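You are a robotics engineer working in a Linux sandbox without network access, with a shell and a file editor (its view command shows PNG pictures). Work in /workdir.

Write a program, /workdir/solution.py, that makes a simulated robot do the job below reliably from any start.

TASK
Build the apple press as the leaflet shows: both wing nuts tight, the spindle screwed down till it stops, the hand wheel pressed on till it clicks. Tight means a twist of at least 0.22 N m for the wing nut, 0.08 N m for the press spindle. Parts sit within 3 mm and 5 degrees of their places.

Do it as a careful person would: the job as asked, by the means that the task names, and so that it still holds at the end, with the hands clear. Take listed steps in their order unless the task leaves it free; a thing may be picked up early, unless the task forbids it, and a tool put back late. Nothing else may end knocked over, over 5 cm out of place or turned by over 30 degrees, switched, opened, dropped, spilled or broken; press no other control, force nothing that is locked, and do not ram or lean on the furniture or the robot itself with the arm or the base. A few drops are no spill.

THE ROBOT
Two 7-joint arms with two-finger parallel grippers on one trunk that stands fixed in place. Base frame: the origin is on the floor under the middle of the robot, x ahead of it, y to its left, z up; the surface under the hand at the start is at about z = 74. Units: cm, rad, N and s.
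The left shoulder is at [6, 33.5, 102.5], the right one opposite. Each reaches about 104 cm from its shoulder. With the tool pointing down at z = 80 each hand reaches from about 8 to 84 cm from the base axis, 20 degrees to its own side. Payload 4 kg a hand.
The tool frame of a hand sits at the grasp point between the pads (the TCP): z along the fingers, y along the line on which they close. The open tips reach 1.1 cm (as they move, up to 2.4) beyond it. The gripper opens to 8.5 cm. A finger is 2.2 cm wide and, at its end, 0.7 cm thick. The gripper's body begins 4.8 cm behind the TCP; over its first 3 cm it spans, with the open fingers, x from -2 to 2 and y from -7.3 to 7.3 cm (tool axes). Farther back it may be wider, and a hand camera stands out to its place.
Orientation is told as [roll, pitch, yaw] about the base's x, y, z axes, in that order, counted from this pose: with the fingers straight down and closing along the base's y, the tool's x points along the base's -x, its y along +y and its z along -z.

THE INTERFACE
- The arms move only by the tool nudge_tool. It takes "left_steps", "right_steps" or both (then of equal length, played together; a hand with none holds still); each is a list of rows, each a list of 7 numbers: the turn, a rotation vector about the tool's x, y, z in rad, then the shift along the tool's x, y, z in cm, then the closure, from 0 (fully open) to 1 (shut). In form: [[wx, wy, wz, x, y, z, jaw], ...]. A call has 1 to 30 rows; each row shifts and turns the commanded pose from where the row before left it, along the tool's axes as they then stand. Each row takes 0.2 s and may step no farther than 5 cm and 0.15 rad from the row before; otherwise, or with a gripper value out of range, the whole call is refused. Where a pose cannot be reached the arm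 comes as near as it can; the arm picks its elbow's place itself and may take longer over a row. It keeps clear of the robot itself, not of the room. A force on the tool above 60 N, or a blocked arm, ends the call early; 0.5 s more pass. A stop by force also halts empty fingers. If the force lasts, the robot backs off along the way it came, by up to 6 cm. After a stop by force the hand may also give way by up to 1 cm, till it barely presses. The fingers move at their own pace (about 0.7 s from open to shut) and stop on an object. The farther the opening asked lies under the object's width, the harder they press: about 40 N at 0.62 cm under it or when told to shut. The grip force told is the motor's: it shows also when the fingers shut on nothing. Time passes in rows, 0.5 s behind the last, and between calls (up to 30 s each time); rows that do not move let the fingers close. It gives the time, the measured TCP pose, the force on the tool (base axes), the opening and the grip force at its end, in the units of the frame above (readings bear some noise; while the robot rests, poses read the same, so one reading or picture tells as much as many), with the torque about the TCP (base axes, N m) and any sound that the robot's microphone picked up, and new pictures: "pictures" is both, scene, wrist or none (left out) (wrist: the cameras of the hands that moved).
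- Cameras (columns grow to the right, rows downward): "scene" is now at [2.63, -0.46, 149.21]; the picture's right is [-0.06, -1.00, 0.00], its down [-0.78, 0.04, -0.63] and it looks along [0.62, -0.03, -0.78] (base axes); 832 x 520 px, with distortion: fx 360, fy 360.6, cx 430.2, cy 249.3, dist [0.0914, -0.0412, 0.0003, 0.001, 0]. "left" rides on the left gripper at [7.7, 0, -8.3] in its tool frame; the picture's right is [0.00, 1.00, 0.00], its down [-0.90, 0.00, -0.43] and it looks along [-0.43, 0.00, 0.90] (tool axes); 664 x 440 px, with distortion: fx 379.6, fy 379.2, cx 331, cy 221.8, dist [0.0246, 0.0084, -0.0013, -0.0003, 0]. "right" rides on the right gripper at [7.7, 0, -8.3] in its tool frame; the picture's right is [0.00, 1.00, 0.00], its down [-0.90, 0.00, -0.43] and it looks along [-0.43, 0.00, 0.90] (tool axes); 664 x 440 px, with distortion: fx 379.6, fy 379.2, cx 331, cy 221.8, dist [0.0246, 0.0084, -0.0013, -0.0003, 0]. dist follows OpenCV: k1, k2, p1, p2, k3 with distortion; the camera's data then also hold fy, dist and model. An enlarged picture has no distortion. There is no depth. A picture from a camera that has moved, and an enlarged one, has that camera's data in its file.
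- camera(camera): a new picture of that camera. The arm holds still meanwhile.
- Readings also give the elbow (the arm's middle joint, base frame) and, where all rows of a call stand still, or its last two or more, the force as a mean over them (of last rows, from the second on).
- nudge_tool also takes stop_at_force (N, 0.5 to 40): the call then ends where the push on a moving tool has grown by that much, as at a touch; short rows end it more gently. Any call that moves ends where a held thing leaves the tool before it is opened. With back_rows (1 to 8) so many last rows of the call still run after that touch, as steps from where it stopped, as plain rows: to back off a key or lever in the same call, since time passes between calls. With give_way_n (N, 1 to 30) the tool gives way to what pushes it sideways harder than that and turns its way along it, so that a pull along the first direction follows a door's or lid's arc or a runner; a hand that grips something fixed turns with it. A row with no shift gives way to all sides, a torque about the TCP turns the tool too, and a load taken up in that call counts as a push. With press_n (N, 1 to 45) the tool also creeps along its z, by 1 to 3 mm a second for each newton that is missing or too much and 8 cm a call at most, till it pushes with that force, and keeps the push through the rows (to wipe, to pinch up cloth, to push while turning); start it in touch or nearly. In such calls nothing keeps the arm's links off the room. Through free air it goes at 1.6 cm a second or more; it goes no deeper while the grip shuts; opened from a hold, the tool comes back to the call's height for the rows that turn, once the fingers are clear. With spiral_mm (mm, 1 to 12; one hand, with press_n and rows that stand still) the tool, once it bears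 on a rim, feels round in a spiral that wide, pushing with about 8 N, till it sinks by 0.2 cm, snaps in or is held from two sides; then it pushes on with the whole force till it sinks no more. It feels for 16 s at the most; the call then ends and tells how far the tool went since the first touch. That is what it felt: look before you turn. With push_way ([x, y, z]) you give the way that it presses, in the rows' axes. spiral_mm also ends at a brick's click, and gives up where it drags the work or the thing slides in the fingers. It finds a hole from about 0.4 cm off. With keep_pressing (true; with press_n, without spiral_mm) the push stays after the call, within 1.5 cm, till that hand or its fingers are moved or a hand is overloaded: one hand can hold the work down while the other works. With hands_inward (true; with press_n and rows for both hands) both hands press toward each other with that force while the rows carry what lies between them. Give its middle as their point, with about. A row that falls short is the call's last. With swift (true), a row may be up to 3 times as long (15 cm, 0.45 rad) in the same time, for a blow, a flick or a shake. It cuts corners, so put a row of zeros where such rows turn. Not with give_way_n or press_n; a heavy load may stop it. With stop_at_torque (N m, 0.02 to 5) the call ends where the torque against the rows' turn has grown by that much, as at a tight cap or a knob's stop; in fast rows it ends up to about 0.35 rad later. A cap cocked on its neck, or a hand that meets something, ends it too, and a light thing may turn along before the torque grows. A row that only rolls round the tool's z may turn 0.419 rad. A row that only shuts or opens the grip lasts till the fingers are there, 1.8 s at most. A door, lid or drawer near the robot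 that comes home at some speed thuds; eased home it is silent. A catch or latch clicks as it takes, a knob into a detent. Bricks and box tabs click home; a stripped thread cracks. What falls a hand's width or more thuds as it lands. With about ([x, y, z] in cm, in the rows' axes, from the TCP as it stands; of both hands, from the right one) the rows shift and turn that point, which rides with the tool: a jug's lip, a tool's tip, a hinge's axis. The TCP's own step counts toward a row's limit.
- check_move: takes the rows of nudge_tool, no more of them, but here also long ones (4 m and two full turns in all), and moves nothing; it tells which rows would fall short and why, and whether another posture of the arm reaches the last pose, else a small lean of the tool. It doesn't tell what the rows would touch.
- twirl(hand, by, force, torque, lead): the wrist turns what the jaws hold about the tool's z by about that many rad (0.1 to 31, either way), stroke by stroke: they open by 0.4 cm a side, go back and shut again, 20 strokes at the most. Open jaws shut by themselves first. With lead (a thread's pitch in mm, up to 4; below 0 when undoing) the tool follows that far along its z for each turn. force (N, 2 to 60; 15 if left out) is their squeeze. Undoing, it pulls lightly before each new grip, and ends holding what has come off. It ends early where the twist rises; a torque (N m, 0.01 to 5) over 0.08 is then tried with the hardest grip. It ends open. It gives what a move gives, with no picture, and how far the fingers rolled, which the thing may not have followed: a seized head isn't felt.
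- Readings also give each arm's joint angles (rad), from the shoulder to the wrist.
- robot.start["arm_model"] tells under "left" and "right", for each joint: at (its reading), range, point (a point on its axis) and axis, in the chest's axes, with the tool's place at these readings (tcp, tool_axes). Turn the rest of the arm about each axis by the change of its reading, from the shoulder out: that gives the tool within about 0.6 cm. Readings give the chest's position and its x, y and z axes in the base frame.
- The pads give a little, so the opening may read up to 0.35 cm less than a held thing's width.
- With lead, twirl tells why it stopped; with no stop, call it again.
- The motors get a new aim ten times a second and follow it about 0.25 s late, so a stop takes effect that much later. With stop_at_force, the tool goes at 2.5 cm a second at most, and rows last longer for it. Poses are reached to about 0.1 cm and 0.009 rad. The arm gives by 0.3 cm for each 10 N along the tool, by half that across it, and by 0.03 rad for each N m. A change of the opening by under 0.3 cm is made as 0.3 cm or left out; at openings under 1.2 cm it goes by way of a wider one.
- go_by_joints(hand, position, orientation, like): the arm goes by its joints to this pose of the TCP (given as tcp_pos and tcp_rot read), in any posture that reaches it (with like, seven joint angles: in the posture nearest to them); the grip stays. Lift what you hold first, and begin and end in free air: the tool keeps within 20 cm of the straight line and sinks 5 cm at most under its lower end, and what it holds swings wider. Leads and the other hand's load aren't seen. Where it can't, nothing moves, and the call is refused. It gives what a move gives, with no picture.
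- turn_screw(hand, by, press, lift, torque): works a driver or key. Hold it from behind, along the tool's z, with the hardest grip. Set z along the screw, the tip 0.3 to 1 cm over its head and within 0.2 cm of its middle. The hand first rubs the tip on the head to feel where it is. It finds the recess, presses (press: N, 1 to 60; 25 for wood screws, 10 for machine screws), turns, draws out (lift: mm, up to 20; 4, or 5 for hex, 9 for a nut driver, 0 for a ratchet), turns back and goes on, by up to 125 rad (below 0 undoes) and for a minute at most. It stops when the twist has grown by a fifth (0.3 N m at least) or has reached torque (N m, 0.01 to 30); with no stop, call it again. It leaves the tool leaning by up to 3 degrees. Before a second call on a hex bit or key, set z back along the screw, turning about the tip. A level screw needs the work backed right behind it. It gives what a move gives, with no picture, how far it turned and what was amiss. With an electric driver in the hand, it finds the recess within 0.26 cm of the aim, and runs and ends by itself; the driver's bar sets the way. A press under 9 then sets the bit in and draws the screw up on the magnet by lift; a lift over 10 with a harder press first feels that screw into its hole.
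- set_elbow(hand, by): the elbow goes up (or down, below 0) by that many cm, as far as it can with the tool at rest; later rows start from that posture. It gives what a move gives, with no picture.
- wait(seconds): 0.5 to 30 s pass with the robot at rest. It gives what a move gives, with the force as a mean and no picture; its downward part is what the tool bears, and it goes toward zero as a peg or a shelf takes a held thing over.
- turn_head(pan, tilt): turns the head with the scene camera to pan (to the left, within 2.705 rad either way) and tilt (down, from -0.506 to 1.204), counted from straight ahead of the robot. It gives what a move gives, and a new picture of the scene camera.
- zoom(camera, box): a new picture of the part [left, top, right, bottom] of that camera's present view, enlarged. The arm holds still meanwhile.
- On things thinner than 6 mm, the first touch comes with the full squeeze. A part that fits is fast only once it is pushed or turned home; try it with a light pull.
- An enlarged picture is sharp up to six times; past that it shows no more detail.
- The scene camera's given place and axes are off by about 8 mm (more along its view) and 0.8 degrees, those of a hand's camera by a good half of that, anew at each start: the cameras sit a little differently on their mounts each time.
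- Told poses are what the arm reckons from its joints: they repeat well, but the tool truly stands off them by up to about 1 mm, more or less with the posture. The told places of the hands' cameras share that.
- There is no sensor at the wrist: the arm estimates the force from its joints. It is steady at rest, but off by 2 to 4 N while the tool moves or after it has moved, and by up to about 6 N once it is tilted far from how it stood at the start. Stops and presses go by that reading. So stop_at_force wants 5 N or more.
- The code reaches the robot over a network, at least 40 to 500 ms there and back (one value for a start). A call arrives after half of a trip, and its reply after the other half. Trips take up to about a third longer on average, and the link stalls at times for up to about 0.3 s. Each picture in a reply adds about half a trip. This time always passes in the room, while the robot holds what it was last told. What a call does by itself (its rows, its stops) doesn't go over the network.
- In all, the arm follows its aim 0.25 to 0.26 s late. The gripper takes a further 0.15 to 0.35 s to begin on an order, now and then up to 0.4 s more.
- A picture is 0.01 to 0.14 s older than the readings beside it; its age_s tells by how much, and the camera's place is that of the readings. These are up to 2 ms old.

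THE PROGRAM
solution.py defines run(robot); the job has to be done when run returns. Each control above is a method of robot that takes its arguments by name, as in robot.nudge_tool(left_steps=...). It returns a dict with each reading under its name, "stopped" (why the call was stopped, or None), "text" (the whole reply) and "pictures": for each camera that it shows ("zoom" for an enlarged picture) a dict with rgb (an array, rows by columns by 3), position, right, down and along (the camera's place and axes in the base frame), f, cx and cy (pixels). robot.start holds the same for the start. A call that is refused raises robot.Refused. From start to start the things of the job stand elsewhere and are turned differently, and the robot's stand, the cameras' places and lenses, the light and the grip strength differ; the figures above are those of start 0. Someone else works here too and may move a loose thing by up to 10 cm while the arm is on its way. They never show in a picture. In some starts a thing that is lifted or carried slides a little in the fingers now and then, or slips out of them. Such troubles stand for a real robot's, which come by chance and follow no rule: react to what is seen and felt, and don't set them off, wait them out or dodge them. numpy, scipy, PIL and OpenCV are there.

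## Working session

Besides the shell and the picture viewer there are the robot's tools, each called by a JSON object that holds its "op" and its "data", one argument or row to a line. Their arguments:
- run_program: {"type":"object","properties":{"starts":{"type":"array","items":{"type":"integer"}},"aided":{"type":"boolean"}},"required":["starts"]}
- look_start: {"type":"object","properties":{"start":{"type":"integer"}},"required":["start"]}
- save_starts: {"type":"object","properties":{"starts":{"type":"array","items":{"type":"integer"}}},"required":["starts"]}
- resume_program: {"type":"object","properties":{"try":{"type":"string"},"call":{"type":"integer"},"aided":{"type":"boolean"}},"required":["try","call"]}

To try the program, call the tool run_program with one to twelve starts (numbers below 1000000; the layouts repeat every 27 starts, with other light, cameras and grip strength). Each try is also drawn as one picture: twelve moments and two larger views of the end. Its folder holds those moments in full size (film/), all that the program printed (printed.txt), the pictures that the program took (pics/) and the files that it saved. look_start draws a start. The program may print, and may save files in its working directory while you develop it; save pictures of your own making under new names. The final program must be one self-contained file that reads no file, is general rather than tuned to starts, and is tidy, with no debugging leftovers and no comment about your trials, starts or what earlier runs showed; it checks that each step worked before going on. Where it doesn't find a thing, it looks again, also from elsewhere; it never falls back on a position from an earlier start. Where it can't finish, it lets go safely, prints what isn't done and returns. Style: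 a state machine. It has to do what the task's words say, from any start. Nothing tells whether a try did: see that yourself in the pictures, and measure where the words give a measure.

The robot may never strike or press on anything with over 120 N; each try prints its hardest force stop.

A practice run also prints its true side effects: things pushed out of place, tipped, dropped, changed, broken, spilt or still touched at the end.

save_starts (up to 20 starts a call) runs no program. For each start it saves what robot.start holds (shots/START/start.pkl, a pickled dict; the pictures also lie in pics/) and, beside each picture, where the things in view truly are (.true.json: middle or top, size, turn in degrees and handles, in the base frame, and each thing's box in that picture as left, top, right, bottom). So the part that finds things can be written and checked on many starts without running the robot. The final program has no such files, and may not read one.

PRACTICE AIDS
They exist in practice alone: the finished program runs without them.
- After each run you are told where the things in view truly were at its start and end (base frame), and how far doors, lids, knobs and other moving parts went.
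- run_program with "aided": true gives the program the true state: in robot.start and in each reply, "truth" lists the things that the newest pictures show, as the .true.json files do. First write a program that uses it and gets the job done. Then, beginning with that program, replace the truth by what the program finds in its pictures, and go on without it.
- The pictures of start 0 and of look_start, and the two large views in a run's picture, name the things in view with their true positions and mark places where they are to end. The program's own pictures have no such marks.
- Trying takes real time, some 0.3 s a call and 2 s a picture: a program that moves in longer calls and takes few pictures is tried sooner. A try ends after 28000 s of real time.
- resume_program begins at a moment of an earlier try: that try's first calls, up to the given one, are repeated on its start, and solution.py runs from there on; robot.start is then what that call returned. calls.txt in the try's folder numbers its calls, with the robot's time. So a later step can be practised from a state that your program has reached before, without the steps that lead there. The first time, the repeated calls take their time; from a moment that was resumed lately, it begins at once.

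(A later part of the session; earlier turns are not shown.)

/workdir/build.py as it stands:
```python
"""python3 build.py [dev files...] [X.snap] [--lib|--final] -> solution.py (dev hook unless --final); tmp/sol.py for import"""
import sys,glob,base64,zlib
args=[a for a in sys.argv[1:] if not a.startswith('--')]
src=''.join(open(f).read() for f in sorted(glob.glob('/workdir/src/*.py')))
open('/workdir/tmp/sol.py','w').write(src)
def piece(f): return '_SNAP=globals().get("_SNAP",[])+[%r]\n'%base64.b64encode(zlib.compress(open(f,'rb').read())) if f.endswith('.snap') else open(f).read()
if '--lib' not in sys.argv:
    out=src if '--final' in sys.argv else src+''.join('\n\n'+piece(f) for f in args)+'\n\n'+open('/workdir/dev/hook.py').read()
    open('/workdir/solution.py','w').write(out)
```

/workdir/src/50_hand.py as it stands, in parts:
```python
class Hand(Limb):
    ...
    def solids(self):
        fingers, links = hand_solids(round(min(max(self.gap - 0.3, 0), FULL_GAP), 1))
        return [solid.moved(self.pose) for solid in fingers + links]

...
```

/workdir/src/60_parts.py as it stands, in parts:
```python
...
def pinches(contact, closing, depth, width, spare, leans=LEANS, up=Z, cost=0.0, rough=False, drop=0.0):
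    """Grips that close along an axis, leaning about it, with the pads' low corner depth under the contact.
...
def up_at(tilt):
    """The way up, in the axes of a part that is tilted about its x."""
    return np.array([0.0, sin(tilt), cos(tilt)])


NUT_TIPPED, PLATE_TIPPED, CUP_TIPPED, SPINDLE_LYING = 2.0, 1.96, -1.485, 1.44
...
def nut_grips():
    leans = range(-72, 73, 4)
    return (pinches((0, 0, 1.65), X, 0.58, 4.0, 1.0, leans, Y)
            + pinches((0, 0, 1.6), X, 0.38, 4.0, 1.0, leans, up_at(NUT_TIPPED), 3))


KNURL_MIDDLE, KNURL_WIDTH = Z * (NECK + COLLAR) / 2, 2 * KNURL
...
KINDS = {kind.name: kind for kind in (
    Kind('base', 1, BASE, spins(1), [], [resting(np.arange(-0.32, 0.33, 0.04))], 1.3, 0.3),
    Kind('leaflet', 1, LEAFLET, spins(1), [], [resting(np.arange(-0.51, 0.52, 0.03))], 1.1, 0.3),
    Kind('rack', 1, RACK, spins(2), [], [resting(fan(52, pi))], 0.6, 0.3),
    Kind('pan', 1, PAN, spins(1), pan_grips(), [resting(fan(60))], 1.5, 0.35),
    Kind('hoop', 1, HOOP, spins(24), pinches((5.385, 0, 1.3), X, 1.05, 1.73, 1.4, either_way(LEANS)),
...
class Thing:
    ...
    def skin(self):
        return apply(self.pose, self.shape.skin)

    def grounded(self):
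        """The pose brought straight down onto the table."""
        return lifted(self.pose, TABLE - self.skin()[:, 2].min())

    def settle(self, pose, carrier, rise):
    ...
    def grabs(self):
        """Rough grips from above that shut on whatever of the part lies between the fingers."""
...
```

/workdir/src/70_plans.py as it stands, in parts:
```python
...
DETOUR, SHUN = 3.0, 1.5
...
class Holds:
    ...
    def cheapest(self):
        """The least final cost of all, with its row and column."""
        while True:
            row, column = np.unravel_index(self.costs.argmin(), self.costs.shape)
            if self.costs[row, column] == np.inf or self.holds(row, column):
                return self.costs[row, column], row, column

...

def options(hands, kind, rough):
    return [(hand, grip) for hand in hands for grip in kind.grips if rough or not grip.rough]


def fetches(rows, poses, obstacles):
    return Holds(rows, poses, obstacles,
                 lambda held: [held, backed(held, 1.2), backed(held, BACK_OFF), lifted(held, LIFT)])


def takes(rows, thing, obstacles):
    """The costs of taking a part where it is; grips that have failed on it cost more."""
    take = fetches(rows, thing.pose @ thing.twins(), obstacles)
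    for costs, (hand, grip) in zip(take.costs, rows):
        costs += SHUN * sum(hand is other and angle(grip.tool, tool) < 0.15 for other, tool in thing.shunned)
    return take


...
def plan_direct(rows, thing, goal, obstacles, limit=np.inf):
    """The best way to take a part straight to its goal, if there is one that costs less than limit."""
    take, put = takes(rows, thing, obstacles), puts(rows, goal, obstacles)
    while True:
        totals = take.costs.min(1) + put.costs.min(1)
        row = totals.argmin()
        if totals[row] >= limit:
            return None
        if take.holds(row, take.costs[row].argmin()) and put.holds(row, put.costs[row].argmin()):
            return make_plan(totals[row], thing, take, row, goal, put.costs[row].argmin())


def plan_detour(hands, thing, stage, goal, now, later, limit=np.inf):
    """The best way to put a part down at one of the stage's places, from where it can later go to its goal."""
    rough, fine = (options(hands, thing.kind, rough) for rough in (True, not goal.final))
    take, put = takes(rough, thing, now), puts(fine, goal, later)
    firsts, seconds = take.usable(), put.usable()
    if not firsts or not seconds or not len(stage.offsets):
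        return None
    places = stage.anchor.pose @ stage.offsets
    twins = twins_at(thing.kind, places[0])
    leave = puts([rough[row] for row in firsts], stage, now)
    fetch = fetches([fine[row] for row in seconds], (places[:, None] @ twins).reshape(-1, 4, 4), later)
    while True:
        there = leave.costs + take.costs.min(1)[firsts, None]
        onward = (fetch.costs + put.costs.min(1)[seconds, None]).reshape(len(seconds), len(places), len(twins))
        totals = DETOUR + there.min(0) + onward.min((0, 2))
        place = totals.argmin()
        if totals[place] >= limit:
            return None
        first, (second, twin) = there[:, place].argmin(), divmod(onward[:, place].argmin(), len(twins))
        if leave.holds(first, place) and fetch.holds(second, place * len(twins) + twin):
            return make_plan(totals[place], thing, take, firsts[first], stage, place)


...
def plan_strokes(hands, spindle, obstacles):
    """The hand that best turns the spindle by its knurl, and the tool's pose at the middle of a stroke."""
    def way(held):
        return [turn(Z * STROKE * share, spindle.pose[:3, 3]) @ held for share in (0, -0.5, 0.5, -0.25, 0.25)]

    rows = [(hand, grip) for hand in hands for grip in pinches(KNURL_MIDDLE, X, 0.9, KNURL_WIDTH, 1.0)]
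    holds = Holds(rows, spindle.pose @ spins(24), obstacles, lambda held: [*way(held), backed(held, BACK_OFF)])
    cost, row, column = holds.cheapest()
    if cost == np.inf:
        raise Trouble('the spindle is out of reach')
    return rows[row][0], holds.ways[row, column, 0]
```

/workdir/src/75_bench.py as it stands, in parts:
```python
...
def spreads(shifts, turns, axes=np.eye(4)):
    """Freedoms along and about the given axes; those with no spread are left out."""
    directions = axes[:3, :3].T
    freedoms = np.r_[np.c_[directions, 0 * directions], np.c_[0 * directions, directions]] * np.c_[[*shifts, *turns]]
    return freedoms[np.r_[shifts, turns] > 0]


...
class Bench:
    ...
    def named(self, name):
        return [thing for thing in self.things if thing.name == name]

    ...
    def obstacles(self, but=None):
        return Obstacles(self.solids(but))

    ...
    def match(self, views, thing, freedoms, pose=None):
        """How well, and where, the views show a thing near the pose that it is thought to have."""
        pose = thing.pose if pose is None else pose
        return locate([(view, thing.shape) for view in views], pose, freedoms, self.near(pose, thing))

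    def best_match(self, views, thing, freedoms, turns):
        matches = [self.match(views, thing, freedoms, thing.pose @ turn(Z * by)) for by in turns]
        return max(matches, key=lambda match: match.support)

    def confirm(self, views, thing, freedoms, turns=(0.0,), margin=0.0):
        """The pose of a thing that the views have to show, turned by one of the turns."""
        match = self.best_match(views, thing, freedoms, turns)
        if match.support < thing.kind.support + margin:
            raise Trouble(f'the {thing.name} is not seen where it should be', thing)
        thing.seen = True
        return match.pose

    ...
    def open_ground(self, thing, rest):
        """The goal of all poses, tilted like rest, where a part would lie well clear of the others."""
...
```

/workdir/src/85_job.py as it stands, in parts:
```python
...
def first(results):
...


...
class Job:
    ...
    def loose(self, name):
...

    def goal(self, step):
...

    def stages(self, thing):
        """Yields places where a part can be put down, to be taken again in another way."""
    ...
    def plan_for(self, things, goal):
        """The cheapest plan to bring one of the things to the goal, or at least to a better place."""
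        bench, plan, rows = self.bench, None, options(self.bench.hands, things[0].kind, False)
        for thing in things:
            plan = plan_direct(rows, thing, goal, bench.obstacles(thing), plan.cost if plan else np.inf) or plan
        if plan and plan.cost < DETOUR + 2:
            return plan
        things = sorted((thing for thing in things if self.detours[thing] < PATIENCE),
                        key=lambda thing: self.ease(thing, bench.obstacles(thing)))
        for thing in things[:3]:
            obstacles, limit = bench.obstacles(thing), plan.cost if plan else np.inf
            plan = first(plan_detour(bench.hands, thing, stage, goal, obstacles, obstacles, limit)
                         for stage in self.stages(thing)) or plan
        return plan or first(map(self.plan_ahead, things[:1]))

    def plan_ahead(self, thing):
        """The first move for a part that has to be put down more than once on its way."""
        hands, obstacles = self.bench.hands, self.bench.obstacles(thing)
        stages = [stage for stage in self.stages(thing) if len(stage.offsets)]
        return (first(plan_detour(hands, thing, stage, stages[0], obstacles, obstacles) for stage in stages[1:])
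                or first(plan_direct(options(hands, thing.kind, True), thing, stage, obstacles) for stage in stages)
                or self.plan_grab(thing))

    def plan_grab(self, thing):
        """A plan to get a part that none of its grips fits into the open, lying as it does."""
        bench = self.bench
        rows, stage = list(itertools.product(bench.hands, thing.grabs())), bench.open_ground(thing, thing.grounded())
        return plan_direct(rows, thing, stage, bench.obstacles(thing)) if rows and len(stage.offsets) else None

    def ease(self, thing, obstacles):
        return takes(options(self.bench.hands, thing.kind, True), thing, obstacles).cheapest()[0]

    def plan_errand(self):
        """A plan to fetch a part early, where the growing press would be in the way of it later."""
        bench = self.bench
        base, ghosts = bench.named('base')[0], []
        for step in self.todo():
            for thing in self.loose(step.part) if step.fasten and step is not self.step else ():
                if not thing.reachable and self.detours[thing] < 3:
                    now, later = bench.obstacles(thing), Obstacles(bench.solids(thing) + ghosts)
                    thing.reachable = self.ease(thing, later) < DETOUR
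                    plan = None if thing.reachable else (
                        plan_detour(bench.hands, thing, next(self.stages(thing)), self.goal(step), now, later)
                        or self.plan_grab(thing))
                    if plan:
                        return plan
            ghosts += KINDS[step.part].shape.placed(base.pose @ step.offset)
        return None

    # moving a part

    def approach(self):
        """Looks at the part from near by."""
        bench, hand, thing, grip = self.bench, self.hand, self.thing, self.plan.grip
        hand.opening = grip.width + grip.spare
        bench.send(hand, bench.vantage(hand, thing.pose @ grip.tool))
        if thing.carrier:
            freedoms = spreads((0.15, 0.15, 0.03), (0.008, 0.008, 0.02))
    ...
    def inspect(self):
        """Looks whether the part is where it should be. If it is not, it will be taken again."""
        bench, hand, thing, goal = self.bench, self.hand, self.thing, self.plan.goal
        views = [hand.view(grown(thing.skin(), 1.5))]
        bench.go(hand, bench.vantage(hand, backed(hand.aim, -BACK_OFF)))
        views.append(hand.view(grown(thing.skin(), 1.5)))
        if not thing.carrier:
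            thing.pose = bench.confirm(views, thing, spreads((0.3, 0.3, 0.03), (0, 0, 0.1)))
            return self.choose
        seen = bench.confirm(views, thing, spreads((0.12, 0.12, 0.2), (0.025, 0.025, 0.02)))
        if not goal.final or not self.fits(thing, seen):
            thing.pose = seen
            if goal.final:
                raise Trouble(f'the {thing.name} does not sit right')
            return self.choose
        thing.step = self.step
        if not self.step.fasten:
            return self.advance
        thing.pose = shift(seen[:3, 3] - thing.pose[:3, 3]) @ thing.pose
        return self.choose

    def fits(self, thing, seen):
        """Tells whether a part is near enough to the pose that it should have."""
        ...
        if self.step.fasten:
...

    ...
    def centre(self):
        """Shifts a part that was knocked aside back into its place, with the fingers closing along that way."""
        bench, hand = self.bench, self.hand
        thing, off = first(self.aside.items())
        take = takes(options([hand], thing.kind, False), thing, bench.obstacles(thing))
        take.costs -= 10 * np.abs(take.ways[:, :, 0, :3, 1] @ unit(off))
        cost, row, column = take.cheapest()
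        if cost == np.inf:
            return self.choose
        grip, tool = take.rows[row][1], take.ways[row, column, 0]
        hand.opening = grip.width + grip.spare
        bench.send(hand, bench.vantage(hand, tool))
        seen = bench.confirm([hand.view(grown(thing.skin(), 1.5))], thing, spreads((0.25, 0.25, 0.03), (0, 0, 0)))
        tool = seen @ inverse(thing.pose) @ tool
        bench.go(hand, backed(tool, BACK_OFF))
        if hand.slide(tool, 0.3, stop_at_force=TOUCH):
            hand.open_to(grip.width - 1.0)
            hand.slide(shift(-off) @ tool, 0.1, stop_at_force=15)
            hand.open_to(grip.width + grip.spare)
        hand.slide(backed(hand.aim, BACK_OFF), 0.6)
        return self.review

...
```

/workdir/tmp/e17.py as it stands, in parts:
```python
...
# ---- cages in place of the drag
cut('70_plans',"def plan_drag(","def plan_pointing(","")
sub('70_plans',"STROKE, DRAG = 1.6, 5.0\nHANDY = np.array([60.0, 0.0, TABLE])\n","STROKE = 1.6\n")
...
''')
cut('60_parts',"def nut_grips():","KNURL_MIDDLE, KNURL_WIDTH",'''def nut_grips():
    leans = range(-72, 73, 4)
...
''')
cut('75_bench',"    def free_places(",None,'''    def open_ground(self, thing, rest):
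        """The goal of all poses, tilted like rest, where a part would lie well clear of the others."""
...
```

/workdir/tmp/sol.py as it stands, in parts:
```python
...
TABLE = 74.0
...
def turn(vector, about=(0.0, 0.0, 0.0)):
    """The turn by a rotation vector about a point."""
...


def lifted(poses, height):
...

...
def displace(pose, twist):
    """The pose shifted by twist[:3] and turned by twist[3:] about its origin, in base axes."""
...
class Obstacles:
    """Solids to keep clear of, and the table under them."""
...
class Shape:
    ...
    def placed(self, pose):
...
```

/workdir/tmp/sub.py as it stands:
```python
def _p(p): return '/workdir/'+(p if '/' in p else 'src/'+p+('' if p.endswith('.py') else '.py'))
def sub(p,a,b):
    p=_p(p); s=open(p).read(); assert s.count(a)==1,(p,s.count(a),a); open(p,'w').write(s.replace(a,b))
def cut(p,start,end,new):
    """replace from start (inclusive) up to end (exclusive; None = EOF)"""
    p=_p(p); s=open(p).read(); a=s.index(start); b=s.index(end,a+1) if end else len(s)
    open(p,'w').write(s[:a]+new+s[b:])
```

```bash
cd /workdir/tmp && cat > e18.py <<'E'
from sub import *
cut('85_job',"    def plan_errand(self):","    # moving a part",'''    def plan_errand(self):
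        """A plan to fetch a part early, where the growing press would be in the way of it later."""
        bench, todo = self.bench, self.todo()
        base, early = bench.named('base')[0], {step.part for step in todo if not step.fasten}
        press = [solid for step in todo if not step.fasten
                 for solid in KINDS[step.part].shape.placed(base.pose @ step.offset)]
        for step in (step for step in todo if step.fasten and early):
            for thing in self.loose(step.part):
                if thing.reachable or self.detours[thing] > 2:
                    continue
                others = [other for other in bench.things if other is not thing and (other.done or other.name not in early)]
                later = Obstacles(press + [solid for other in others for solid in other.solids()])
                thing.reachable = self.ease(thing, later) < DETOUR
                plan = None if thing.reachable else self.plan_fetch(thing, self.goal(step), later)
                if plan:
                    return plan
        return None

    def plan_fetch(self, thing, goal, later):
        bench, now = self.bench, self.bench.obstacles(thing)
        plan = plan_detour(bench.hands, thing, next(self.stages(thing)), goal, now, Obstacles(now.solids + later.solids))
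        return plan or (self.plan_grab(thing) if self.step.part == 'beam' else None)

''')
E
python3 e18.py; cd ..; python3 build.py --lib; cat > tmp/offl.sh <<'E'
cd /workdir; (timeout 560 python3 dev/offline.py 0 1 3 4 5 7 10 > tmp/o1.txt 2>&1 & timeout 560 python3 dev/offline.py 12 15 16 20 23 25 > tmp/o2.txt 2>&1; wait)
cat tmp/o1.txt tmp/o2.txt | python3 -c "
import sys,re
for l in sys.stdin:
    print(' '.join(w if not re.match(r'(st|cu|pa|ho|pl|be):[LR][0-9/]+[de]?=[0-9.]+$',w) else w[0] for w in l.split()))"
E
bash tmp/offl.sh; grep -h "PLAN.*nut" runs/02[37]*/log.txt | awk '{if($NF=="STAGE")print $(NF-6),$(NF-4),$(NF-2)"/"$(NF-1)"*"; else print $(NF-3),$(NF-1)"/"$NF}' | tr '\n' ';'
```

```text
0 [68. -5.] c p s s s s s s s s s s h p b nu:R24/66=3.7[R0] nut:--- sp:R58/25=1.0[R22] wh:R22/22=0.9[R8] 75s
1 [68. 5.] c p s s s st*:L0/0=3.9 s s s s s s s h p nu*:R8/8g=4.8 b nu:L28/62=3.3[R4] nu:R19/71=6.4[L0] sp:R15/68=0.8[L22] wh:R28/28=1.0[L8] 57s
3 [73. 5.] sp*:R28/28r=8.9 c p s s s st*:L15/15=6.6 s s s s s s s h p b nu:R20/70=1.8[R12] nu:R20/70=1.8[L6] sp:L22/61=0.7[L34] wh:R46/46=1.5[L15] 29s
4 [68. 5.] nu*:L32/32=6.9 c p s s s st*:L0/0=3.9 s s s s s s s h p b nu:R24/66=1.7[R4] nu*:R24/24=6.6 nu:L24/66=1.7[L0] sp*:R40/40=4.4 sp:R15/68=0.8[L22] wh:R22/22=1.0[L8] 29s
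5 [68. 10.] c pa*:R0/0=3.1 p s s s s s s s s s s h p b nu:R24/66=1.7[L8] nu:R24/66=1.8[L0] sp:R22/61=0.8[L22] wh:R28/28=1.0[L5] 22s
7 [68. 15.] c pa*:R34/34=3.5 p s s s s s s s s s s h p nu*:R28/28g=5.2 b nu:L32/58=3.4[L4] nu:L19/71=6.9[L0] sp:L19/68=4.7[L15] wh:R34/34=1.2[L2] 57s
10 [68. 15.] c p s s s s s s s s s s h p nu*:R28/28g=5.5 b nu:R24/66=1.7[L4] nu*:R1/1=8.2 nu:R24/66=1.8[L0] sp:R15/68=0.8[L15] wh:R34/34=1.2[L2] 37s
12 [68. -5.] c p s s s s s s s s s s h p b nu:R24/66=1.7[R0] nu:L28/62=1.8[L4] sp:R22/61=0.8[R22] wh:R15/15=0.9[R8] 19s
15 [68. 10.] c p s s s s s s s s s s h p b nu:R24/66=1.7[L8] nut:--- sp:R19/68=1.8[L22] wh:R40/40=1.5[L4] 76s
16 [68. 15.] c p s s s s s s s s s s h p nu*:L15/15g=7.1 b nu:R19/71=4.3[L4] nu*:L8/8=6.5 nu:R24/66=1.8[L0] sp*:L28/28=5.6 sp:R22/61=0.7[L15] wh:R34/34=1.1[L2] 56s
20 [73. -0.] c p s s s st*:L0/0=6.6 s s s s s s s h p b nu:R24/66=1.7[R9] nu:R20/70=1.9[L9] sp:R19/68=2.0[L40] wh:R46/46=1.7[L18] 22s
23 [68. 10.] c p s s s s s s s s s s h p b nu:R24/66=1.7[L8] nu:L24/66=1.8[L0] sp*:R15/15=3.9 sp:L22/61=0.7[L22] wh:R40/40=1.5[L4] 16s
25 [73. 0.] c p s s s st*:L18/18=6.6 s st*:L0/0=6.5 s s s s s s h p b nu:R24/66=1.7[R9] nu:R24/66=1.8[L9] sp*:R40/40=4.4 sp:R15/68=0.8[L40] wh:R34/34=1.2[L18] 26s
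1.7 24/66;1.7 24/66;1.7 24/66;1.9 20/70;1.7 24/66;2.1 20/70;1.7 24/66;1.8 24/66;1.7 24/66;1.8 24/66;1.7 24/66;1.8 24/66;1.7 24/66;1.8 24/66;1.7 24/66;1.8 24/66;3.3 8.1 20/20*;2.0 24/66;3.7 24/66;3.3 28/62;3.3 7.5 0/0*;1.8 24/66;4.0 24/66;1.8 20/70;1.8 20/70;4.0 6.6 24/24*;1.9 24/66;2.2 9.6 28/28*;1.7 24/66;1.8 24/66;
```

```bash
cd /workdir/tmp && cat > e19.py <<'E'
from sub import *
sub('60_parts',"up_at(NUT_TIPPED), 3))","up_at(NUT_TIPPED), 6))")
cut('70_plans',"def options(hands, kind, rough):","def fetches(",'''def options(hands, grips, rough=True):
    return [(hand, grip) for hand in hands for grip in grips if rough or not grip.rough]


''')
cut('70_plans',"def plan_detour(","    take, put = takes(rough",'''def plan_detour(hands, thing, grips, stage, goal, now, later, limit=np.inf):
    """The best way to put a part down at one of the stage's places, from where it can later go to its goal."""
    if not grips or not len(stage.offsets):
        return None
    rough, fine = options(hands, grips), options(hands, thing.kind.grips, not goal.final)
''')
sub('70_plans',"    if not firsts or not seconds or not len(stage.offsets):\n","    if not firsts or not seconds:\n")
sub('70_plans','''costs less than limit."""
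    take, put = takes(rows''','''costs less than limit."""
    if not rows or not len(goal.offsets):
        return None
    take, put = takes(rows''')
sub('70_plans',"    rows = [(hand, grip) for hand in hands for grip in pinches(KNURL_MIDDLE, X, 0.9, KNURL_WIDTH, 1.0)]\n","    rows = options(hands, pinches(KNURL_MIDDLE, X, 0.9, KNURL_WIDTH, 1.0))\n")
sub('85_job',"options(self.bench.hands, things[0].kind, False)","options(self.bench.hands, things[0].kind.grips, False)")
sub('85_job',"options([hand], thing.kind, False)","options([hand], thing.kind.grips, False)")
sub('85_job',"plan_detour(bench.hands, thing, stage, goal, obstacles, obstacles, limit)","plan_detour(bench.hands, thing, thing.kind.grips, stage, goal, obstacles, obstacles, limit)")
cut('85_job',"    def plan_ahead(self","    # moving a part",'''    def plan_ahead(self, thing):
        """The first move for a part that has to be put down more than once, or that none of its grips fits."""
        hands, obstacles, grips = self.bench.hands, self.bench.obstacles(thing), thing.kind.grips
        stages, as_it_lies = list(self.stages(thing)), self.bench.open_ground(thing, thing.grounded())
        return (first(plan_detour(hands, thing, grips, stage, stages[0], obstacles, obstacles) for stage in stages[1:])
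                or first(plan_direct(options(hands, grips), thing, stage, obstacles) for stage in stages)
                or plan_direct(options(hands, thing.grabs()), thing, as_it_lies, obstacles))

    def ease(self, thing, obstacles):
        return takes(options(self.bench.hands, thing.kind.grips), thing, obstacles).cheapest()[0]

    def plan_errand(self):
        """A plan to fetch a part early, where the growing press would be in the way of it later."""
        bench, early = self.bench, [step for step in self.todo() if not step.fasten]
        base, used_up = bench.named('base')[0], [thing for step in early for thing in self.loose(step.part)]
        press = [solid for step in early for solid in KINDS[step.part].shape.placed(base.pose @ step.offset)]
        for step in self.todo()[len(early):] if early else ():
            for thing in self.loose(step.part):
                if thing.reachable or self.detours[thing] > 2:
                    continue
                left = [solid for other in bench.things if other not in (thing, *used_up) for solid in other.solids()]
                thing.reachable = self.ease(thing, Obstacles(left + press)) < DETOUR
                plan = None if thing.reachable else self.plan_fetch(thing, self.goal(step), press)
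                if plan:
                    return plan
        return None

    def plan_fetch(self, thing, goal, press):
        hands, solids = self.bench.hands, self.bench.solids(thing)
        ways = ((thing.kind.grips, thing.kind.rests[0].pose), (thing.grabs(), thing.grounded()))
        return first(plan_detour(hands, thing, grips, self.bench.open_ground(thing, rest), goal,
                                 Obstacles(solids), Obstacles(solids + press)) for grips, rest in ways)

''')
sub('75_bench',"self.match(views, thing, freedoms, thing.pose @ turn(Z * by)) for by in turns","self.match(views, thing, freedoms, displace(thing.pose, np.r_[0, 0, 0, Z * by])) for by in turns")
sub('85_job',"""            thing.pose = bench.confirm(views, thing, spreads((0.3, 0.3, 0.03), (0, 0, 0.1)))
""","""            turns = (0.0, -0.5, 0.5) if self.plan.grip.rough else (0.0,)
            thing.pose = bench.confirm(views, thing, spreads((0.3, 0.3, 0.03), (0, 0, 0.1)), turns)
""")
E
python3 e19.py; cd ..; python3 build.py --lib;  awk 'length>120{print FILENAME": "FNR": "length}' src/*.py; bash tmp/offl.sh
```

```text
0 [68. -5.] nu*:R22/22g=17.6 nu*:R3/3=10.9 c p s s s s s s s s s s h p b nu:R24/66=1.7[R0] nu:R24/66=3.7[L4] sp:R58/25=1.0[R22] wh:R22/22=0.9[R8] 24s
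1 [68. 5.] nu*:R8/8g=15.0 nu*:R3/3=10.9 c p s s s st*:L0/0=3.9 s s s s s s s h p b nu:L24/66=1.7[R4] nu:L28/62=3.3[L0] sp:R15/68=0.8[L22] wh:R28/28=1.0[L8] 42s
3 [73. 5.] sp*:R28/28r=8.9 c p s s s st*:L15/15=6.6 s s s s s s s h p b nu:R20/70=1.8[R12] nu:R20/70=1.8[L6] sp:L22/61=0.7[L34] wh:R46/46=1.5[L15] 25s
4 [68. 5.] nu*:L32/32=6.9 c p s s s st*:L0/0=3.9 s s s s s s s h p b nu:R24/66=1.7[R4] nu*:R24/24=6.6 nu:L24/66=1.7[L0] sp*:R40/40=4.4 sp:R15/68=0.8[L22] wh:R22/22=1.0[L8] 33s
5 [68. 10.] c pa*:R0/0=3.1 p s s s s s s s s s s h p b nu:R24/66=1.7[L8] nu:R24/66=1.8[L0] sp:R22/61=0.8[L22] wh:R28/28=1.0[L5] 23s
7 [68. 15.] nu*:R28/28g=15.4 nu*:L3/3=10.9 c pa*:R34/34=3.5 p s s s s s s s s s s h p b nu:L24/66=1.7[L4] nu:L32/58=3.4[L0] sp:L19/68=4.7[L15] wh:R34/34=1.2[L2] 49s
10 [68. 15.] nu*:R28/28g=15.8 nu*:R3/3=10.9 c p s s s s s s s s s s h p b nu:R24/66=1.7[L4] nu:R24/66=1.8[L0] sp:R15/68=0.8[L15] wh:R34/34=1.2[L2] 26s
12 [68. -5.] c p s s s s s s s s s s h p b nu:R24/66=1.7[R0] nu:L28/62=1.8[L4] sp:R22/61=0.8[R22] wh:R15/15=0.9[R8] 17s
15 [68. 10.] nu*:L22/22g=15.2 nu*:R3/3=10.9 c p s s s s s s s s s s h p b nu:R24/66=1.7[L8] nu:R24/66=1.8[L0] sp:R19/68=1.8[L22] wh:R40/40=1.5[L4] 27s
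16 [68. 15.] nu*:L22/22g=16.3 nu*:R3/3=10.9 c p s s s s s s s s s s h p b nu:L24/66=1.7[L4] nu*:L8/8=6.5 nu:R24/66=1.8[L0] sp*:L28/28=5.6 sp:R22/61=0.7[L15] wh:R34/34=1.1[L2] 43s
20 [73. -0.] c p s s s st*:L0/0=6.6 s s s s s s s h p b nu:R24/66=1.7[R9] nu:R20/70=1.9[L9] sp:R19/68=2.0[L40] wh:R46/46=1.7[L18] 23s
23 [68. 10.] c p s s s s s s s s s s h p b nu:R24/66=1.7[L8] nu:L24/66=1.8[L0] sp*:R15/15=3.9 sp:L22/61=0.7[L22] wh:R40/40=1.5[L4] 18s
25 [73. 0.] c p s s s st*:L18/18=6.6 s st*:L0/0=6.5 s s s s s s h p b nu:R24/66=1.7[R9] nu:R24/66=1.8[L9] sp*:R40/40=4.4 sp:R15/68=0.8[L40] wh:R34/34=1.2[L18] 28s
```

```bash
cd /workdir/tmp && cat > e20.py <<'E'
from sub import *
sub('60_parts',"        return lifted(self.pose, TABLE - self.skin()[:, 2].min())\n","        lowest = self.skin()[:, 2].min()\n        return lifted(self.pose, np.clip(lowest, TABLE, TABLE + 0.12) - lowest)\n")
E
python3 e20.py; cd ..; python3 build.py --lib; bash tmp/offl.sh | grep -E "^(0|1|7|10|15|16) " | sed -E 's/( [cpshb])+ / .. /'; cat > tmp/x_errand.py <<'E'
_STOP=lambda s,name: name=='approach' and s.thing.name!='nut' and s.thing.name!='spindle'
E
python3 build.py tmp/x_errand.py
```

```text
0 [68. -5.] nu*:R22/22g=10.6 .. nu:R24/66=1.7[R0] nu:R24/66=3.7[L4] sp:R58/25=1.0[R22] wh:R22/22=0.9[R8] 22s
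1 [68. 5.] nu*:R8/8g=8.7 .. st*:L0/0=3.9 s s s s s s s h p b nu:L24/66=1.7[R4] nu:L28/62=3.3[L0] sp:R15/68=0.8[L22] wh:R28/28=1.0[L8] 34s
7 [68. 15.] nu*:R28/28g=9.4 .. pa*:R34/34=3.5 p s s s s s s s s s s h p b nu:L24/66=1.7[L4] nu:L32/58=3.4[L0] sp:L19/68=4.7[L15] wh:R34/34=1.2[L2] 37s
10 [68. 15.] nu*:R28/28g=9.7 .. nu:R24/66=1.7[L4] nu:R32/58=1.8[L0] sp:R15/68=0.8[L15] wh:R34/34=1.2[L2] 24s
15 [68. 10.] nu*:L28/28g=9.0 .. nu:R24/66=1.7[L8] nu:R24/66=1.8[L0] sp:R19/68=1.8[L22] wh:R40/40=1.5[L4] 24s
16 [68. 15.] nu*:L22/22g=10.3 .. nu:R24/66=1.7[L4] nu*:L8/8=6.5 nu:R24/66=1.8[L0] sp*:L28/28=5.6 sp:R22/61=0.7[L15] wh:R34/34=1.1[L2] 39s
```

{"op": "run_program", "data": {
  "starts": [0,7,10,15,16,109,112],
  "aided": true
}}

```text
start 0: the program ran to its end; ended at 103 s after 55 calls; force stops 0; side effects: none; picture: runs/028_start0/film.png
truly, at the start (base frame, cm): steel juice cup middle [59.2, -59.5, 75.8], turned 124.0 degrees; juice pan middle [70.5, -29.8, 75.3], turned -86.0 degrees; basket stave middle [51.0, 35.5, 79.1], turned -88.0 degrees; basket stave middle [51.1, 31.5, 79.1], turned -88.0 degrees; basket stave middle [51.2, 27.5, 79.1], turned -88.0 degrees; basket stave middle [51.3, 23.5, 79.1], turned -88.0 degrees; basket stave middle [51.5, 19.5, 79.1], turned -88.0 degrees; basket stave middle [56.0, 35.7, 79.1], turned -88.0 degrees; basket stave middle [56.1, 31.7, 79.1], turned -88.0 degrees; basket stave middle [56.2, 27.7, 79.1], turned -88.0 degrees; basket stave middle [56.3, 23.7, 79.1], turned -88.0 degrees; basket stave middle [56.5, 19.7, 79.1], turned -88.0 degrees; basket hoop middle [72.4, 20.5, 74.9], turned -164.0 degrees; pressing plate middle [70.4, 44.2, 78.3], turned 41.0 degrees; cross beam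 middle [56.2, -33.4, 75.0], turned 89.0 degrees; wing nut middle [80.3, -2.1, 74.7], turned 66.0 degrees
truly, at the end (base frame, cm): steel juice cup middle [59.2, -59.5, 75.8], turned 124.0 degrees; juice pan middle [70.5, -29.8, 75.3], turned -86.0 degrees; basket stave middle [51.0, 35.5, 79.1], turned -88.0 degrees; basket stave middle [51.1, 31.5, 79.1], turned -88.0 degrees; basket stave middle [51.2, 27.5, 79.1], turned -88.0 degrees; basket stave middle [51.3, 23.5, 79.1], turned -88.0 degrees; basket stave middle [51.5, 19.5, 79.1], turned -88.0 degrees; basket stave middle [56.0, 35.7, 79.1], turned -88.0 degrees; basket stave middle [56.1, 31.7, 79.1], turned -88.0 degrees; basket stave middle [56.2, 27.7, 79.1], turned -88.0 degrees; basket stave middle [56.3, 23.7, 79.1], turned -88.0 degrees; basket stave middle [56.5, 19.7, 79.1], turned -88.0 degrees; basket hoop middle [72.4, 20.5, 74.9], turned -164.0 degrees; pressing plate middle [70.4, 44.2, 78.3], turned 41.0 degrees; cross beam middle [56.2, -33.4, 75.0], turned 89.0 degrees; wing nut middle [52.1, -15.8, 74.7], turned 0.0 degrees

start 7: the program ran to its end; ended at 136 s after 54 calls; force stops 0; side effects: none; picture: runs/028_start7/film.png
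truly, at the start (base frame, cm): steel juice cup middle [49.6, -32.2, 75.8], turned -2.0 degrees; juice pan middle [92.1, -25.0, 75.3], turned 168.0 degrees; basket stave middle [58.2, 49.7, 79.1], turned -92.0 degrees; basket stave middle [58.1, 45.7, 79.1], turned -92.0 degrees; basket stave middle [57.9, 41.7, 79.1], turned -92.0 degrees; basket stave middle [57.8, 37.7, 79.1], turned -92.0 degrees; basket stave middle [57.7, 33.7, 79.1], turned -92.0 degrees; basket stave middle [63.2, 49.5, 79.1], turned -92.0 degrees; basket stave middle [63.1, 45.5, 79.1], turned -92.0 degrees; basket stave middle [62.9, 41.5, 79.1], turned -92.0 degrees; basket stave middle [62.8, 37.5, 79.1], turned -92.0 degrees; basket stave middle [62.7, 33.5, 79.1], turned -92.0 degrees; basket hoop middle [78.9, 47.8, 74.9], turned -43.0 degrees; pressing plate middle [55.7, 61.4, 78.3], turned -36.0 degrees; cross beam middle [51.3, -10.7, 75.0], turned -69.0 degrees; wing nut middle [71.4, -1.7, 74.7], turned 100.0 degrees
truly, at the end (base frame, cm): steel juice cup middle [49.6, -32.2, 75.8], turned -2.0 degrees; juice pan middle [92.1, -25.0, 75.3], turned 168.0 degrees; basket stave middle [58.2, 49.7, 79.1], turned -92.0 degrees; basket stave middle [58.1, 45.7, 79.1], turned -92.0 degrees; basket stave middle [57.9, 41.7, 79.1], turned -92.0 degrees; basket stave middle [57.8, 37.7, 79.1], turned -92.0 degrees; basket stave middle [57.7, 33.7, 79.1], turned -92.0 degrees; basket stave middle [63.2, 49.5, 79.1], turned -92.0 degrees; basket stave middle [63.1, 45.5, 79.1], turned -92.0 degrees; basket stave middle [62.9, 41.5, 79.1], turned -92.0 degrees; basket stave middle [62.8, 37.5, 79.1], turned -92.0 degrees; basket stave middle [62.7, 33.5, 79.1], turned -92.0 degrees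; basket hoop middle [78.9, 47.8, 74.9], turned -43.0 degrees; pressing plate middle [55.7, 61.4, 78.3], turned -36.0 degrees; cross beam middle [51.3, -10.7, 75.0], turned -69.0 degrees; wing nut middle [51.8, 23.5, 74.7], turned 0.0 degrees

start 10: the program ran to its end; ended at 113 s after 53 calls; force stops 0; side effects: none; picture: runs/028_start10/film.png
truly, at the start (base frame, cm): steel juice cup middle [70.2, -33.4, 75.8], turned 42.0 degrees; juice pan middle [71.2, -8.5, 75.3], turned -88.0 degrees; basket stave middle [57.5, 49.8, 79.1], turned -89.0 degrees; basket stave middle [57.6, 45.8, 79.1], turned -89.0 degrees; basket stave middle [57.7, 41.8, 79.1], turned -89.0 degrees; basket stave middle [57.7, 37.8, 79.1], turned -89.0 degrees; basket stave middle [57.8, 33.8, 79.1], turned -89.0 degrees; basket stave middle [62.5, 49.9, 79.1], turned -89.0 degrees; basket stave middle [62.6, 45.9, 79.1], turned -89.0 degrees; basket stave middle [62.7, 41.9, 79.1], turned -89.0 degrees; basket stave middle [62.7, 37.9, 79.1], turned -89.0 degrees; basket stave middle [62.8, 33.9, 79.1], turned -89.0 degrees; basket hoop middle [76.7, 43.0, 74.9], turned -92.0 degrees; pressing plate middle [77.5, 59.0, 78.3], turned -39.0 degrees; cross beam middle [48.2, -21.4, 75.0], turned -95.0 degrees; wing nut middle [81.5, 5.6, 74.7], turned 26.0 degrees
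truly, at the end (base frame, cm): steel juice cup middle [70.2, -33.4, 75.8], turned 42.0 degrees; juice pan middle [71.2, -8.5, 75.3], turned -88.0 degrees; basket stave middle [57.5, 49.8, 79.1], turned -89.0 degrees; basket stave middle [57.6, 45.8, 79.1], turned -89.0 degrees; basket stave middle [57.7, 41.8, 79.1], turned -89.0 degrees; basket stave middle [57.7, 37.8, 79.1], turned -89.0 degrees; basket stave middle [57.8, 33.8, 79.1], turned -89.0 degrees; basket stave middle [62.5, 49.9, 79.1], turned -89.0 degrees; basket stave middle [62.6, 45.9, 79.1], turned -89.0 degrees; basket stave middle [62.7, 41.9, 79.1], turned -89.0 degrees; basket stave middle [62.7, 37.9, 79.1], turned -89.0 degrees; basket stave middle [62.8, 33.9, 79.1], turned -89.0 degrees; basket hoop middle [76.7, 43.0, 74.9], turned -92.0 degrees; pressing plate middle [77.5, 59.0, 78.3], turned -39.0 degrees; cross beam middle [48.2, -21.4, 75.0], turned -95.0 degrees; wing nut middle [71.6, -20.3, 74.7], turned -31.0 degrees

start 15: the program ran to its end; ended at 117 s after 54 calls; force stops 0; side effects: none; picture: runs/028_start15/film.png
truly, at the start (base frame, cm): steel juice cup middle [76.7, -36.9, 75.8], turned 133.0 degrees; juice pan middle [70.4, -13.2, 75.3], turned -87.0 degrees; basket stave middle [50.8, 47.9, 79.1], turned -88.0 degrees; basket stave middle [50.9, 43.9, 79.1], turned -88.0 degrees; basket stave middle [51.0, 39.9, 79.1], turned -88.0 degrees; basket stave middle [51.1, 35.9, 79.1], turned -88.0 degrees; basket stave middle [51.3, 31.9, 79.1], turned -88.0 degrees; basket stave middle [55.8, 48.0, 79.1], turned -88.0 degrees; basket stave middle [55.9, 44.0, 79.1], turned -88.0 degrees; basket stave middle [56.0, 40.0, 79.1],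 turned -88.0 degrees; basket stave middle [56.1, 36.0, 79.1], turned -88.0 degrees; basket stave middle [56.2, 32.0, 79.1], turned -88.0 degrees; basket hoop middle [72.2, 32.7, 74.9], turned -72.0 degrees; pressing plate middle [72.3, 48.6, 78.3], turned -143.0 degrees; cross beam middle [47.3, -19.4, 75.0], turned -89.0 degrees; wing nut middle [80.7, 4.0, 74.7], turned -20.0 degrees
truly, at the end (base frame, cm): steel juice cup middle [76.7, -36.9, 75.8], turned 133.0 degrees; juice pan middle [70.4, -13.2, 75.3], turned -87.0 degrees; basket stave middle [50.8, 47.9, 79.1], turned -88.0 degrees; basket stave middle [50.9, 43.9, 79.1], turned -88.0 degrees; basket stave middle [51.0, 39.9, 79.1], turned -88.0 degrees; basket stave middle [51.1, 35.9, 79.1], turned -88.0 degrees; basket stave middle [51.3, 31.9, 79.1], turned -88.0 degrees; basket stave middle [55.8, 48.0, 79.1], turned -88.0 degrees; basket stave middle [55.9, 44.0, 79.1], turned -88.0 degrees; basket stave middle [56.0, 40.0, 79.1], turned -88.0 degrees; basket stave middle [56.1, 36.0, 79.1], turned -88.0 degrees; basket stave middle [56.2, 32.0, 79.1], turned -88.0 degrees; basket hoop middle [72.2, 32.7, 74.9], turned -72.0 degrees; pressing plate middle [72.3, 48.6, 78.3], turned -143.0 degrees; cross beam middle [47.3, -19.4, 75.0], turned -89.0 degrees; wing nut middle [56.1, -16.5, 74.7], turned 8.0 degrees

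start 16: the program ran to its end; ended at 112 s after 54 calls; force stops 0; side effects: none; picture: runs/028_start16/film.png
truly, at the start (base frame, cm): steel juice cup middle [53.2, -37.0, 75.8], turned -48.0 degrees; juice pan middle [70.6, -9.6, 75.3], turned -84.0 degrees; basket stave middle [54.1, 54.1, 79.1], turned -85.0 degrees; basket stave middle [54.4, 50.1, 79.1], turned -85.0 degrees; basket stave middle [54.7, 46.1, 79.1], turned -85.0 degrees; basket stave middle [55.0, 42.1, 79.1], turned -85.0 degrees; basket stave middle [55.3, 38.1, 79.1], turned -85.0 degrees; basket stave middle [59.1, 54.5, 79.1], turned -85.0 degrees; basket stave middle [59.4, 50.5, 79.1], turned -85.0 degrees; basket stave middle [59.7, 46.5, 79.1], turned -85.0 degrees; basket stave middle [60.0, 42.5, 79.1], turned -85.0 degrees; basket stave middle [60.3, 38.5, 79.1], turned -85.0 degrees; basket hoop middle [78.0, 36.9, 74.9], turned 9.0 degrees; pressing plate middle [83.3, 60.3, 78.3], turned 118.0 degrees; cross beam middle [48.6, -12.3, 75.0], turned -83.0 degrees; wing nut middle [80.6, 10.3, 74.7], turned 56.0 degrees
truly, at the end (base frame, cm): steel juice cup middle [53.2, -37.0, 75.8], turned -48.0 degrees; juice pan middle [70.6, -9.6, 75.3], turned -84.0 degrees; basket stave middle [54.7, 46.1, 79.1], turned -85.0 degrees; basket stave middle [55.0, 42.1, 79.1], turned -85.0 degrees; basket stave middle [55.3, 38.1, 79.1], turned -85.0 degrees; basket stave middle [59.7, 46.5, 79.1], turned -85.0 degrees; basket stave middle [60.0, 42.5, 79.1], turned -85.0 degrees; basket stave middle [60.3, 38.5, 79.1], turned -85.0 degrees; basket hoop middle [78.0, 36.9, 74.9], turned 9.0 degrees; cross beam middle [48.6, -12.3, 75.0], turned -83.0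 degrees; wing nut middle [55.9, -16.0, 74.7], turned 0.0 degrees; wing nut middle [56.8, -0.8, 74.7], turned 114.0 degrees; press spindle middle [81.9, 3.1, 75.1], turned -100.0 degrees; hand wheel middle [78.9, -26.1, 74.7], turned -29.0 degrees; spindle stand middle [67.0, -24.5, 75.5], turned -90.0 degrees; apple press base middle [64.3, 15.0, 84.9], turned -90.0 degrees

start 109: the program ran to its end; ended at 124 s after 54 calls; force stops 0; side effects: none; picture: runs/028_start109/film.png
truly, at the start (base frame, cm): steel juice cup middle [71.0, -45.8, 75.8], turned -87.0 degrees; juice pan middle [74.0, -21.1, 75.3], turned -96.0 degrees; basket stave middle [52.0, 46.2, 79.1], turned -89.0 degrees; basket stave middle [52.1, 42.2, 79.1], turned -89.0 degrees; basket stave middle [52.2, 38.2, 79.1], turned -89.0 degrees; basket stave middle [52.3, 34.2, 79.1], turned -89.0 degrees; basket stave middle [52.4, 30.2, 79.1], turned -89.0 degrees; basket stave middle [57.0, 46.3, 79.1], turned -89.0 degrees; basket stave middle [57.1, 42.3, 79.1], turned -89.0 degrees; basket stave middle [57.2, 38.3, 79.1], turned -89.0 degrees; basket stave middle [57.3, 34.3, 79.1], turned -89.0 degrees; basket stave middle [57.4, 30.3, 79.1], turned -89.0 degrees; basket hoop middle [70.5, 27.5, 74.9], turned 114.0 degrees; pressing plate middle [71.9, 45.7, 78.3], turned -104.0 degrees; cross beam middle [53.6, -20.1, 75.0], turned 126.0 degrees; wing nut middle [47.2, 0.9, 74.7], turned 121.0 degrees
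truly, at the end (base frame, cm): steel juice cup middle [71.0, -45.8, 75.8], turned -87.0 degrees; juice pan middle [74.0, -21.1, 75.3], turned -96.0 degrees; basket stave middle [52.0, 46.2, 79.1], turned -89.0 degrees; basket stave middle [52.1, 42.2, 79.1], turned -89.0 degrees; basket stave middle [52.2, 38.2, 79.1], turned -89.0 degrees; basket stave middle [52.3, 34.2, 79.1], turned -89.0 degrees; basket stave middle [52.4, 30.2, 79.1], turned -89.0 degrees; basket stave middle [57.0, 46.3, 79.1], turned -89.0 degrees; basket stave middle [57.1, 42.3, 79.1], turned -89.0 degrees; basket stave middle [57.2, 38.3, 79.1], turned -89.0 degrees; basket stave middle [57.3, 34.3, 79.1], turned -89.0 degrees; basket stave middle [57.4, 30.3, 79.1], turned -89.0 degrees; basket hoop middle [70.5, 27.5, 74.9], turned 114.0 degrees; pressing plate middle [71.9, 45.7, 78.3], turned -104.0 degrees; cross beam middle [53.6, -20.1, 75.0], turned 126.0 degrees; wing nut middle [47.2, 0.9, 74.7], turned 121.0 degrees

start 112: the program ran to its end; ended at 130 s after 55 calls; force stops 0; side effects: none; picture: runs/028_start112/film.png
truly, at the start (base frame, cm): steel juice cup middle [68.4, -46.3, 75.8], turned 23.0 degrees; juice pan middle [71.7, -20.1, 75.3], turned -78.0 degrees; basket stave middle [54.3, 43.0, 79.1], turned -89.0 degrees; basket stave middle [54.4, 39.0, 79.1], turned -89.0 degrees; basket stave middle [54.5, 35.0, 79.1], turned -89.0 degrees; basket stave middle [54.5, 31.0, 79.1], turned -89.0 degrees; basket stave middle [54.6, 27.0, 79.1], turned -89.0 degrees; basket stave middle [59.3, 43.1, 79.1], turned -89.0 degrees; basket stave middle [59.4, 39.1, 79.1], turned -89.0 degrees; basket stave middle [59.5, 35.1, 79.1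], turned -89.0 degrees; basket stave middle [59.5, 31.1, 79.1], turned -89.0 degrees; basket stave middle [59.6, 27.1, 79.1], turned -89.0 degrees; basket hoop middle [73.9, 26.1, 74.9], turned 80.0 degrees; pressing plate middle [72.1, 44.9, 78.3], turned -130.0 degrees; cross beam middle [54.2, -21.9, 75.0], turned -86.0 degrees; wing nut middle [82.8, 1.1, 74.7], turned 54.0 degrees
truly, at the end (base frame, cm): steel juice cup middle [68.4, -46.3, 75.8], turned 23.0 degrees; juice pan middle [71.7, -20.1, 75.3], turned -78.0 degrees; basket stave middle [54.3, 43.0, 79.1], turned -89.0 degrees; basket stave middle [54.4, 39.0, 79.1], turned -89.0 degrees; basket stave middle [54.5, 35.0, 79.1], turned -89.0 degrees; basket stave middle [54.5, 31.0, 79.1], turned -89.0 degrees; basket stave middle [54.6, 27.0, 79.1], turned -89.0 degrees; basket stave middle [59.3, 43.1, 79.1], turned -89.0 degrees; basket stave middle [59.4, 39.1, 79.1], turned -89.0 degrees; basket stave middle [59.5, 35.1, 79.1], turned -89.0 degrees; basket stave middle [59.5, 31.1, 79.1], turned -89.0 degrees; basket stave middle [59.6, 27.1, 79.1], turned -89.0 degrees; basket hoop middle [73.9, 26.1, 74.9], turned 80.0 degrees; pressing plate middle [72.1, 44.9, 78.3], turned -130.0 degrees; cross beam middle [54.2, -21.9, 75.0], turned -86.0 degrees; wing nut middle [60.2, -16.0, 74.7], turned 0.0 degrees
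```

```bash
cd /workdir; for s in 0 7 10 15 16 109 112; do echo "# $s"; grep -E "PLAN|grasp|TROUBLE|hunt|match nut|CRASH|Error" runs/028_start$s/log.txt | sed -E 's/ +/ /g; s/\[ /[/g; s/([0-9]\.[0-9][0-9])[0-9]/\1/g; s/ F \[.*//; s/^\[[0-9]+ [0-9]+\] //; s/match nut sup //; s/ n [0-9]+ d / /' | cut -c1-90 | tr '\n' ';'; echo; done
```

```text
# 0
== PLAN 0 nut [79.26 -1.54 74.75 ] left w 4.0 cost 8.1 lean 20 20 STAGE;0.77 [0.02 -0.18 0.04] deg [-0. -0. -0.9];0.76 [0.04 0.02 0.01] deg [-0. 0. -0.];grasp gap 4.00 sq 34.90;0.77 [-0.02 -0.05 -0.06 ] deg [0.8 0.2 -0.6];0.73 [0.05 0.10 -0.02] deg [0. 0. 0.3];== PLAN 0 cup [59.28 -59.44 74. ] right w 4.8 cost 0.0 lean 0 0 ;
# 7
== PLAN 0 nut [70.48 -1.93 74.75 ] right w 2.7 cost 9.3 lean 28 28 STAGE;0.81 [-0.23 -0.03 0.02] deg [-0. 0. -0.1];0.80 [-0.02 0.03 -0.00] deg [-0. -0. -0.2];grasp gap 1.12 sq 46.40;0.08 [0.11 -0.03 -0.13] deg [-0. -0.5 0. ];0.74 [0.07 -0.42 0.04] deg [-0. 0. -10.2];0.74 [0.07 -0.42 0.04] deg [0. 0. 18.4];0.11 [0.03 0.64 0.01] deg [-0. 0. 4.];== PLAN 0 cup [49.71 -32.28 74. ] right w 4.8 cost 0.0 lean 8 8 ;
# 10
== PLAN 0 nut [81.19 6.61 74.75 ] right w 2.4 cost 9.7 lean 28 28 STAGE;0.84 [-0.01 0.00 0.03] deg [0. -0. 0.2];0.76 [-0.02 0.00 -0.01] deg [-0. -0. -0.2];grasp gap 1.12 sq 49.60;0.15 [-0.20 -0.00 0.1 ] deg [0.2 0.5 -0. ];0.79 [-0.37 -0.19 0.03] deg [0. -0. 3.2];0.20 [0.21 0.85 0.00] deg [-0. -0. -9.];0.80 [-0.37 -0.19 0.03] deg [-0. 0. -25.5];== PLAN 0 cup [70.36 -33.39 74. ] right w 4.8 cost 0.0 lean 8 8 ;
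# 15
== PLAN 0 nut [81.11 5.15 74.75 ] left w 2.3 cost 9.1 lean 22 22 STAGE;0.88 [-0.03 -0.06 0.02] deg [-0. 0. -0.6];0.83 [-0.02 -0.00 -0.08] deg [0. -0. 0.1];grasp gap 1.08 sq 41.00;0.09 [0.11 -0.03 -0.26] deg [0.1 -0.9 0.1];0.79 [0.10 -0.38 -0.02] deg [0. 0. -2.5];0.78 [0.10 -0.38 -0.02] deg [0. -0. 26.1];0.17 [0.68 0.84 -0.00] deg [-0. 0. -4.8];== PLAN 0 cup [76.79 -36.81 74. ] right w 4.8 cost 0.1 lean 8 8 ;
# 16
== PLAN 0 nut [79.87 10.92 74.75 ] left w 4.0 cost 7.6 lean 16 16 STAGE;0.77 [-0.14 0.01 0.04 ] deg [-0. 0. 0.7];0.84 [0.00 0.00 0.05] deg [-0. -0. -0.];grasp gap 4.00 sq 31.80;0.82 [-0.09 -0.08 0.09] deg [0.2 0.2 -0.1];0.77 [-0.02 0.01 0.08] deg [0. -0. -0.2];== PLAN 0 cup [53.28 -36.90 74. ] right w 4.8 cost 0.0 lean 8 8 ;
# 109
== PLAN 0 nut [59.29 -40.32 74.75 ] right w 2.2 cost 8.7 lean 8 8 STAGE;0.78 [-0.04 0.00 0.00] deg [-0. 0. 0.2];0.85 [-0.01 0.00 -0.02] deg [-0. -0. 0.1];grasp gap 1.48 sq 50.90;0.19 [0.01 -0.09 -0.07] deg [-0.1 -0.1 0.1];0.24 [-0.39 -0.34 -0.00] deg [0. -0. 16.3];0.09 [-0.12 -0.06 -0.00] deg [-0. 0. 2.2];0.78 [-0.86 -0.45 0.01] deg [-0. 0. 2.4];== PLAN 0 cup [71.06 -45.96 74. ] right w 4.8 cost 0.0 lean 8 8 ;
# 112
== PLAN 0 nut [82.00 1.67 74.75 ] left w 4.0 cost 6.8 lean 32 32 STAGE;0.81 [-0.18 -0.05 0.02] deg [-0. 0. 0.1];0.72 [-0.00 0.03 0.02] deg [-0. 0. -0.];grasp gap 4.00 sq 42.10;0.65 [-0.17 -0.1 0.09] deg [0. 0.2 -0.9];0.77 [-0.01 -0.00 0.08] deg [0. 0. 0.2];== PLAN 0 cup [68.46 -46.30 74. ] right w 4.8 cost 0.0 lean 0 0 ;
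```

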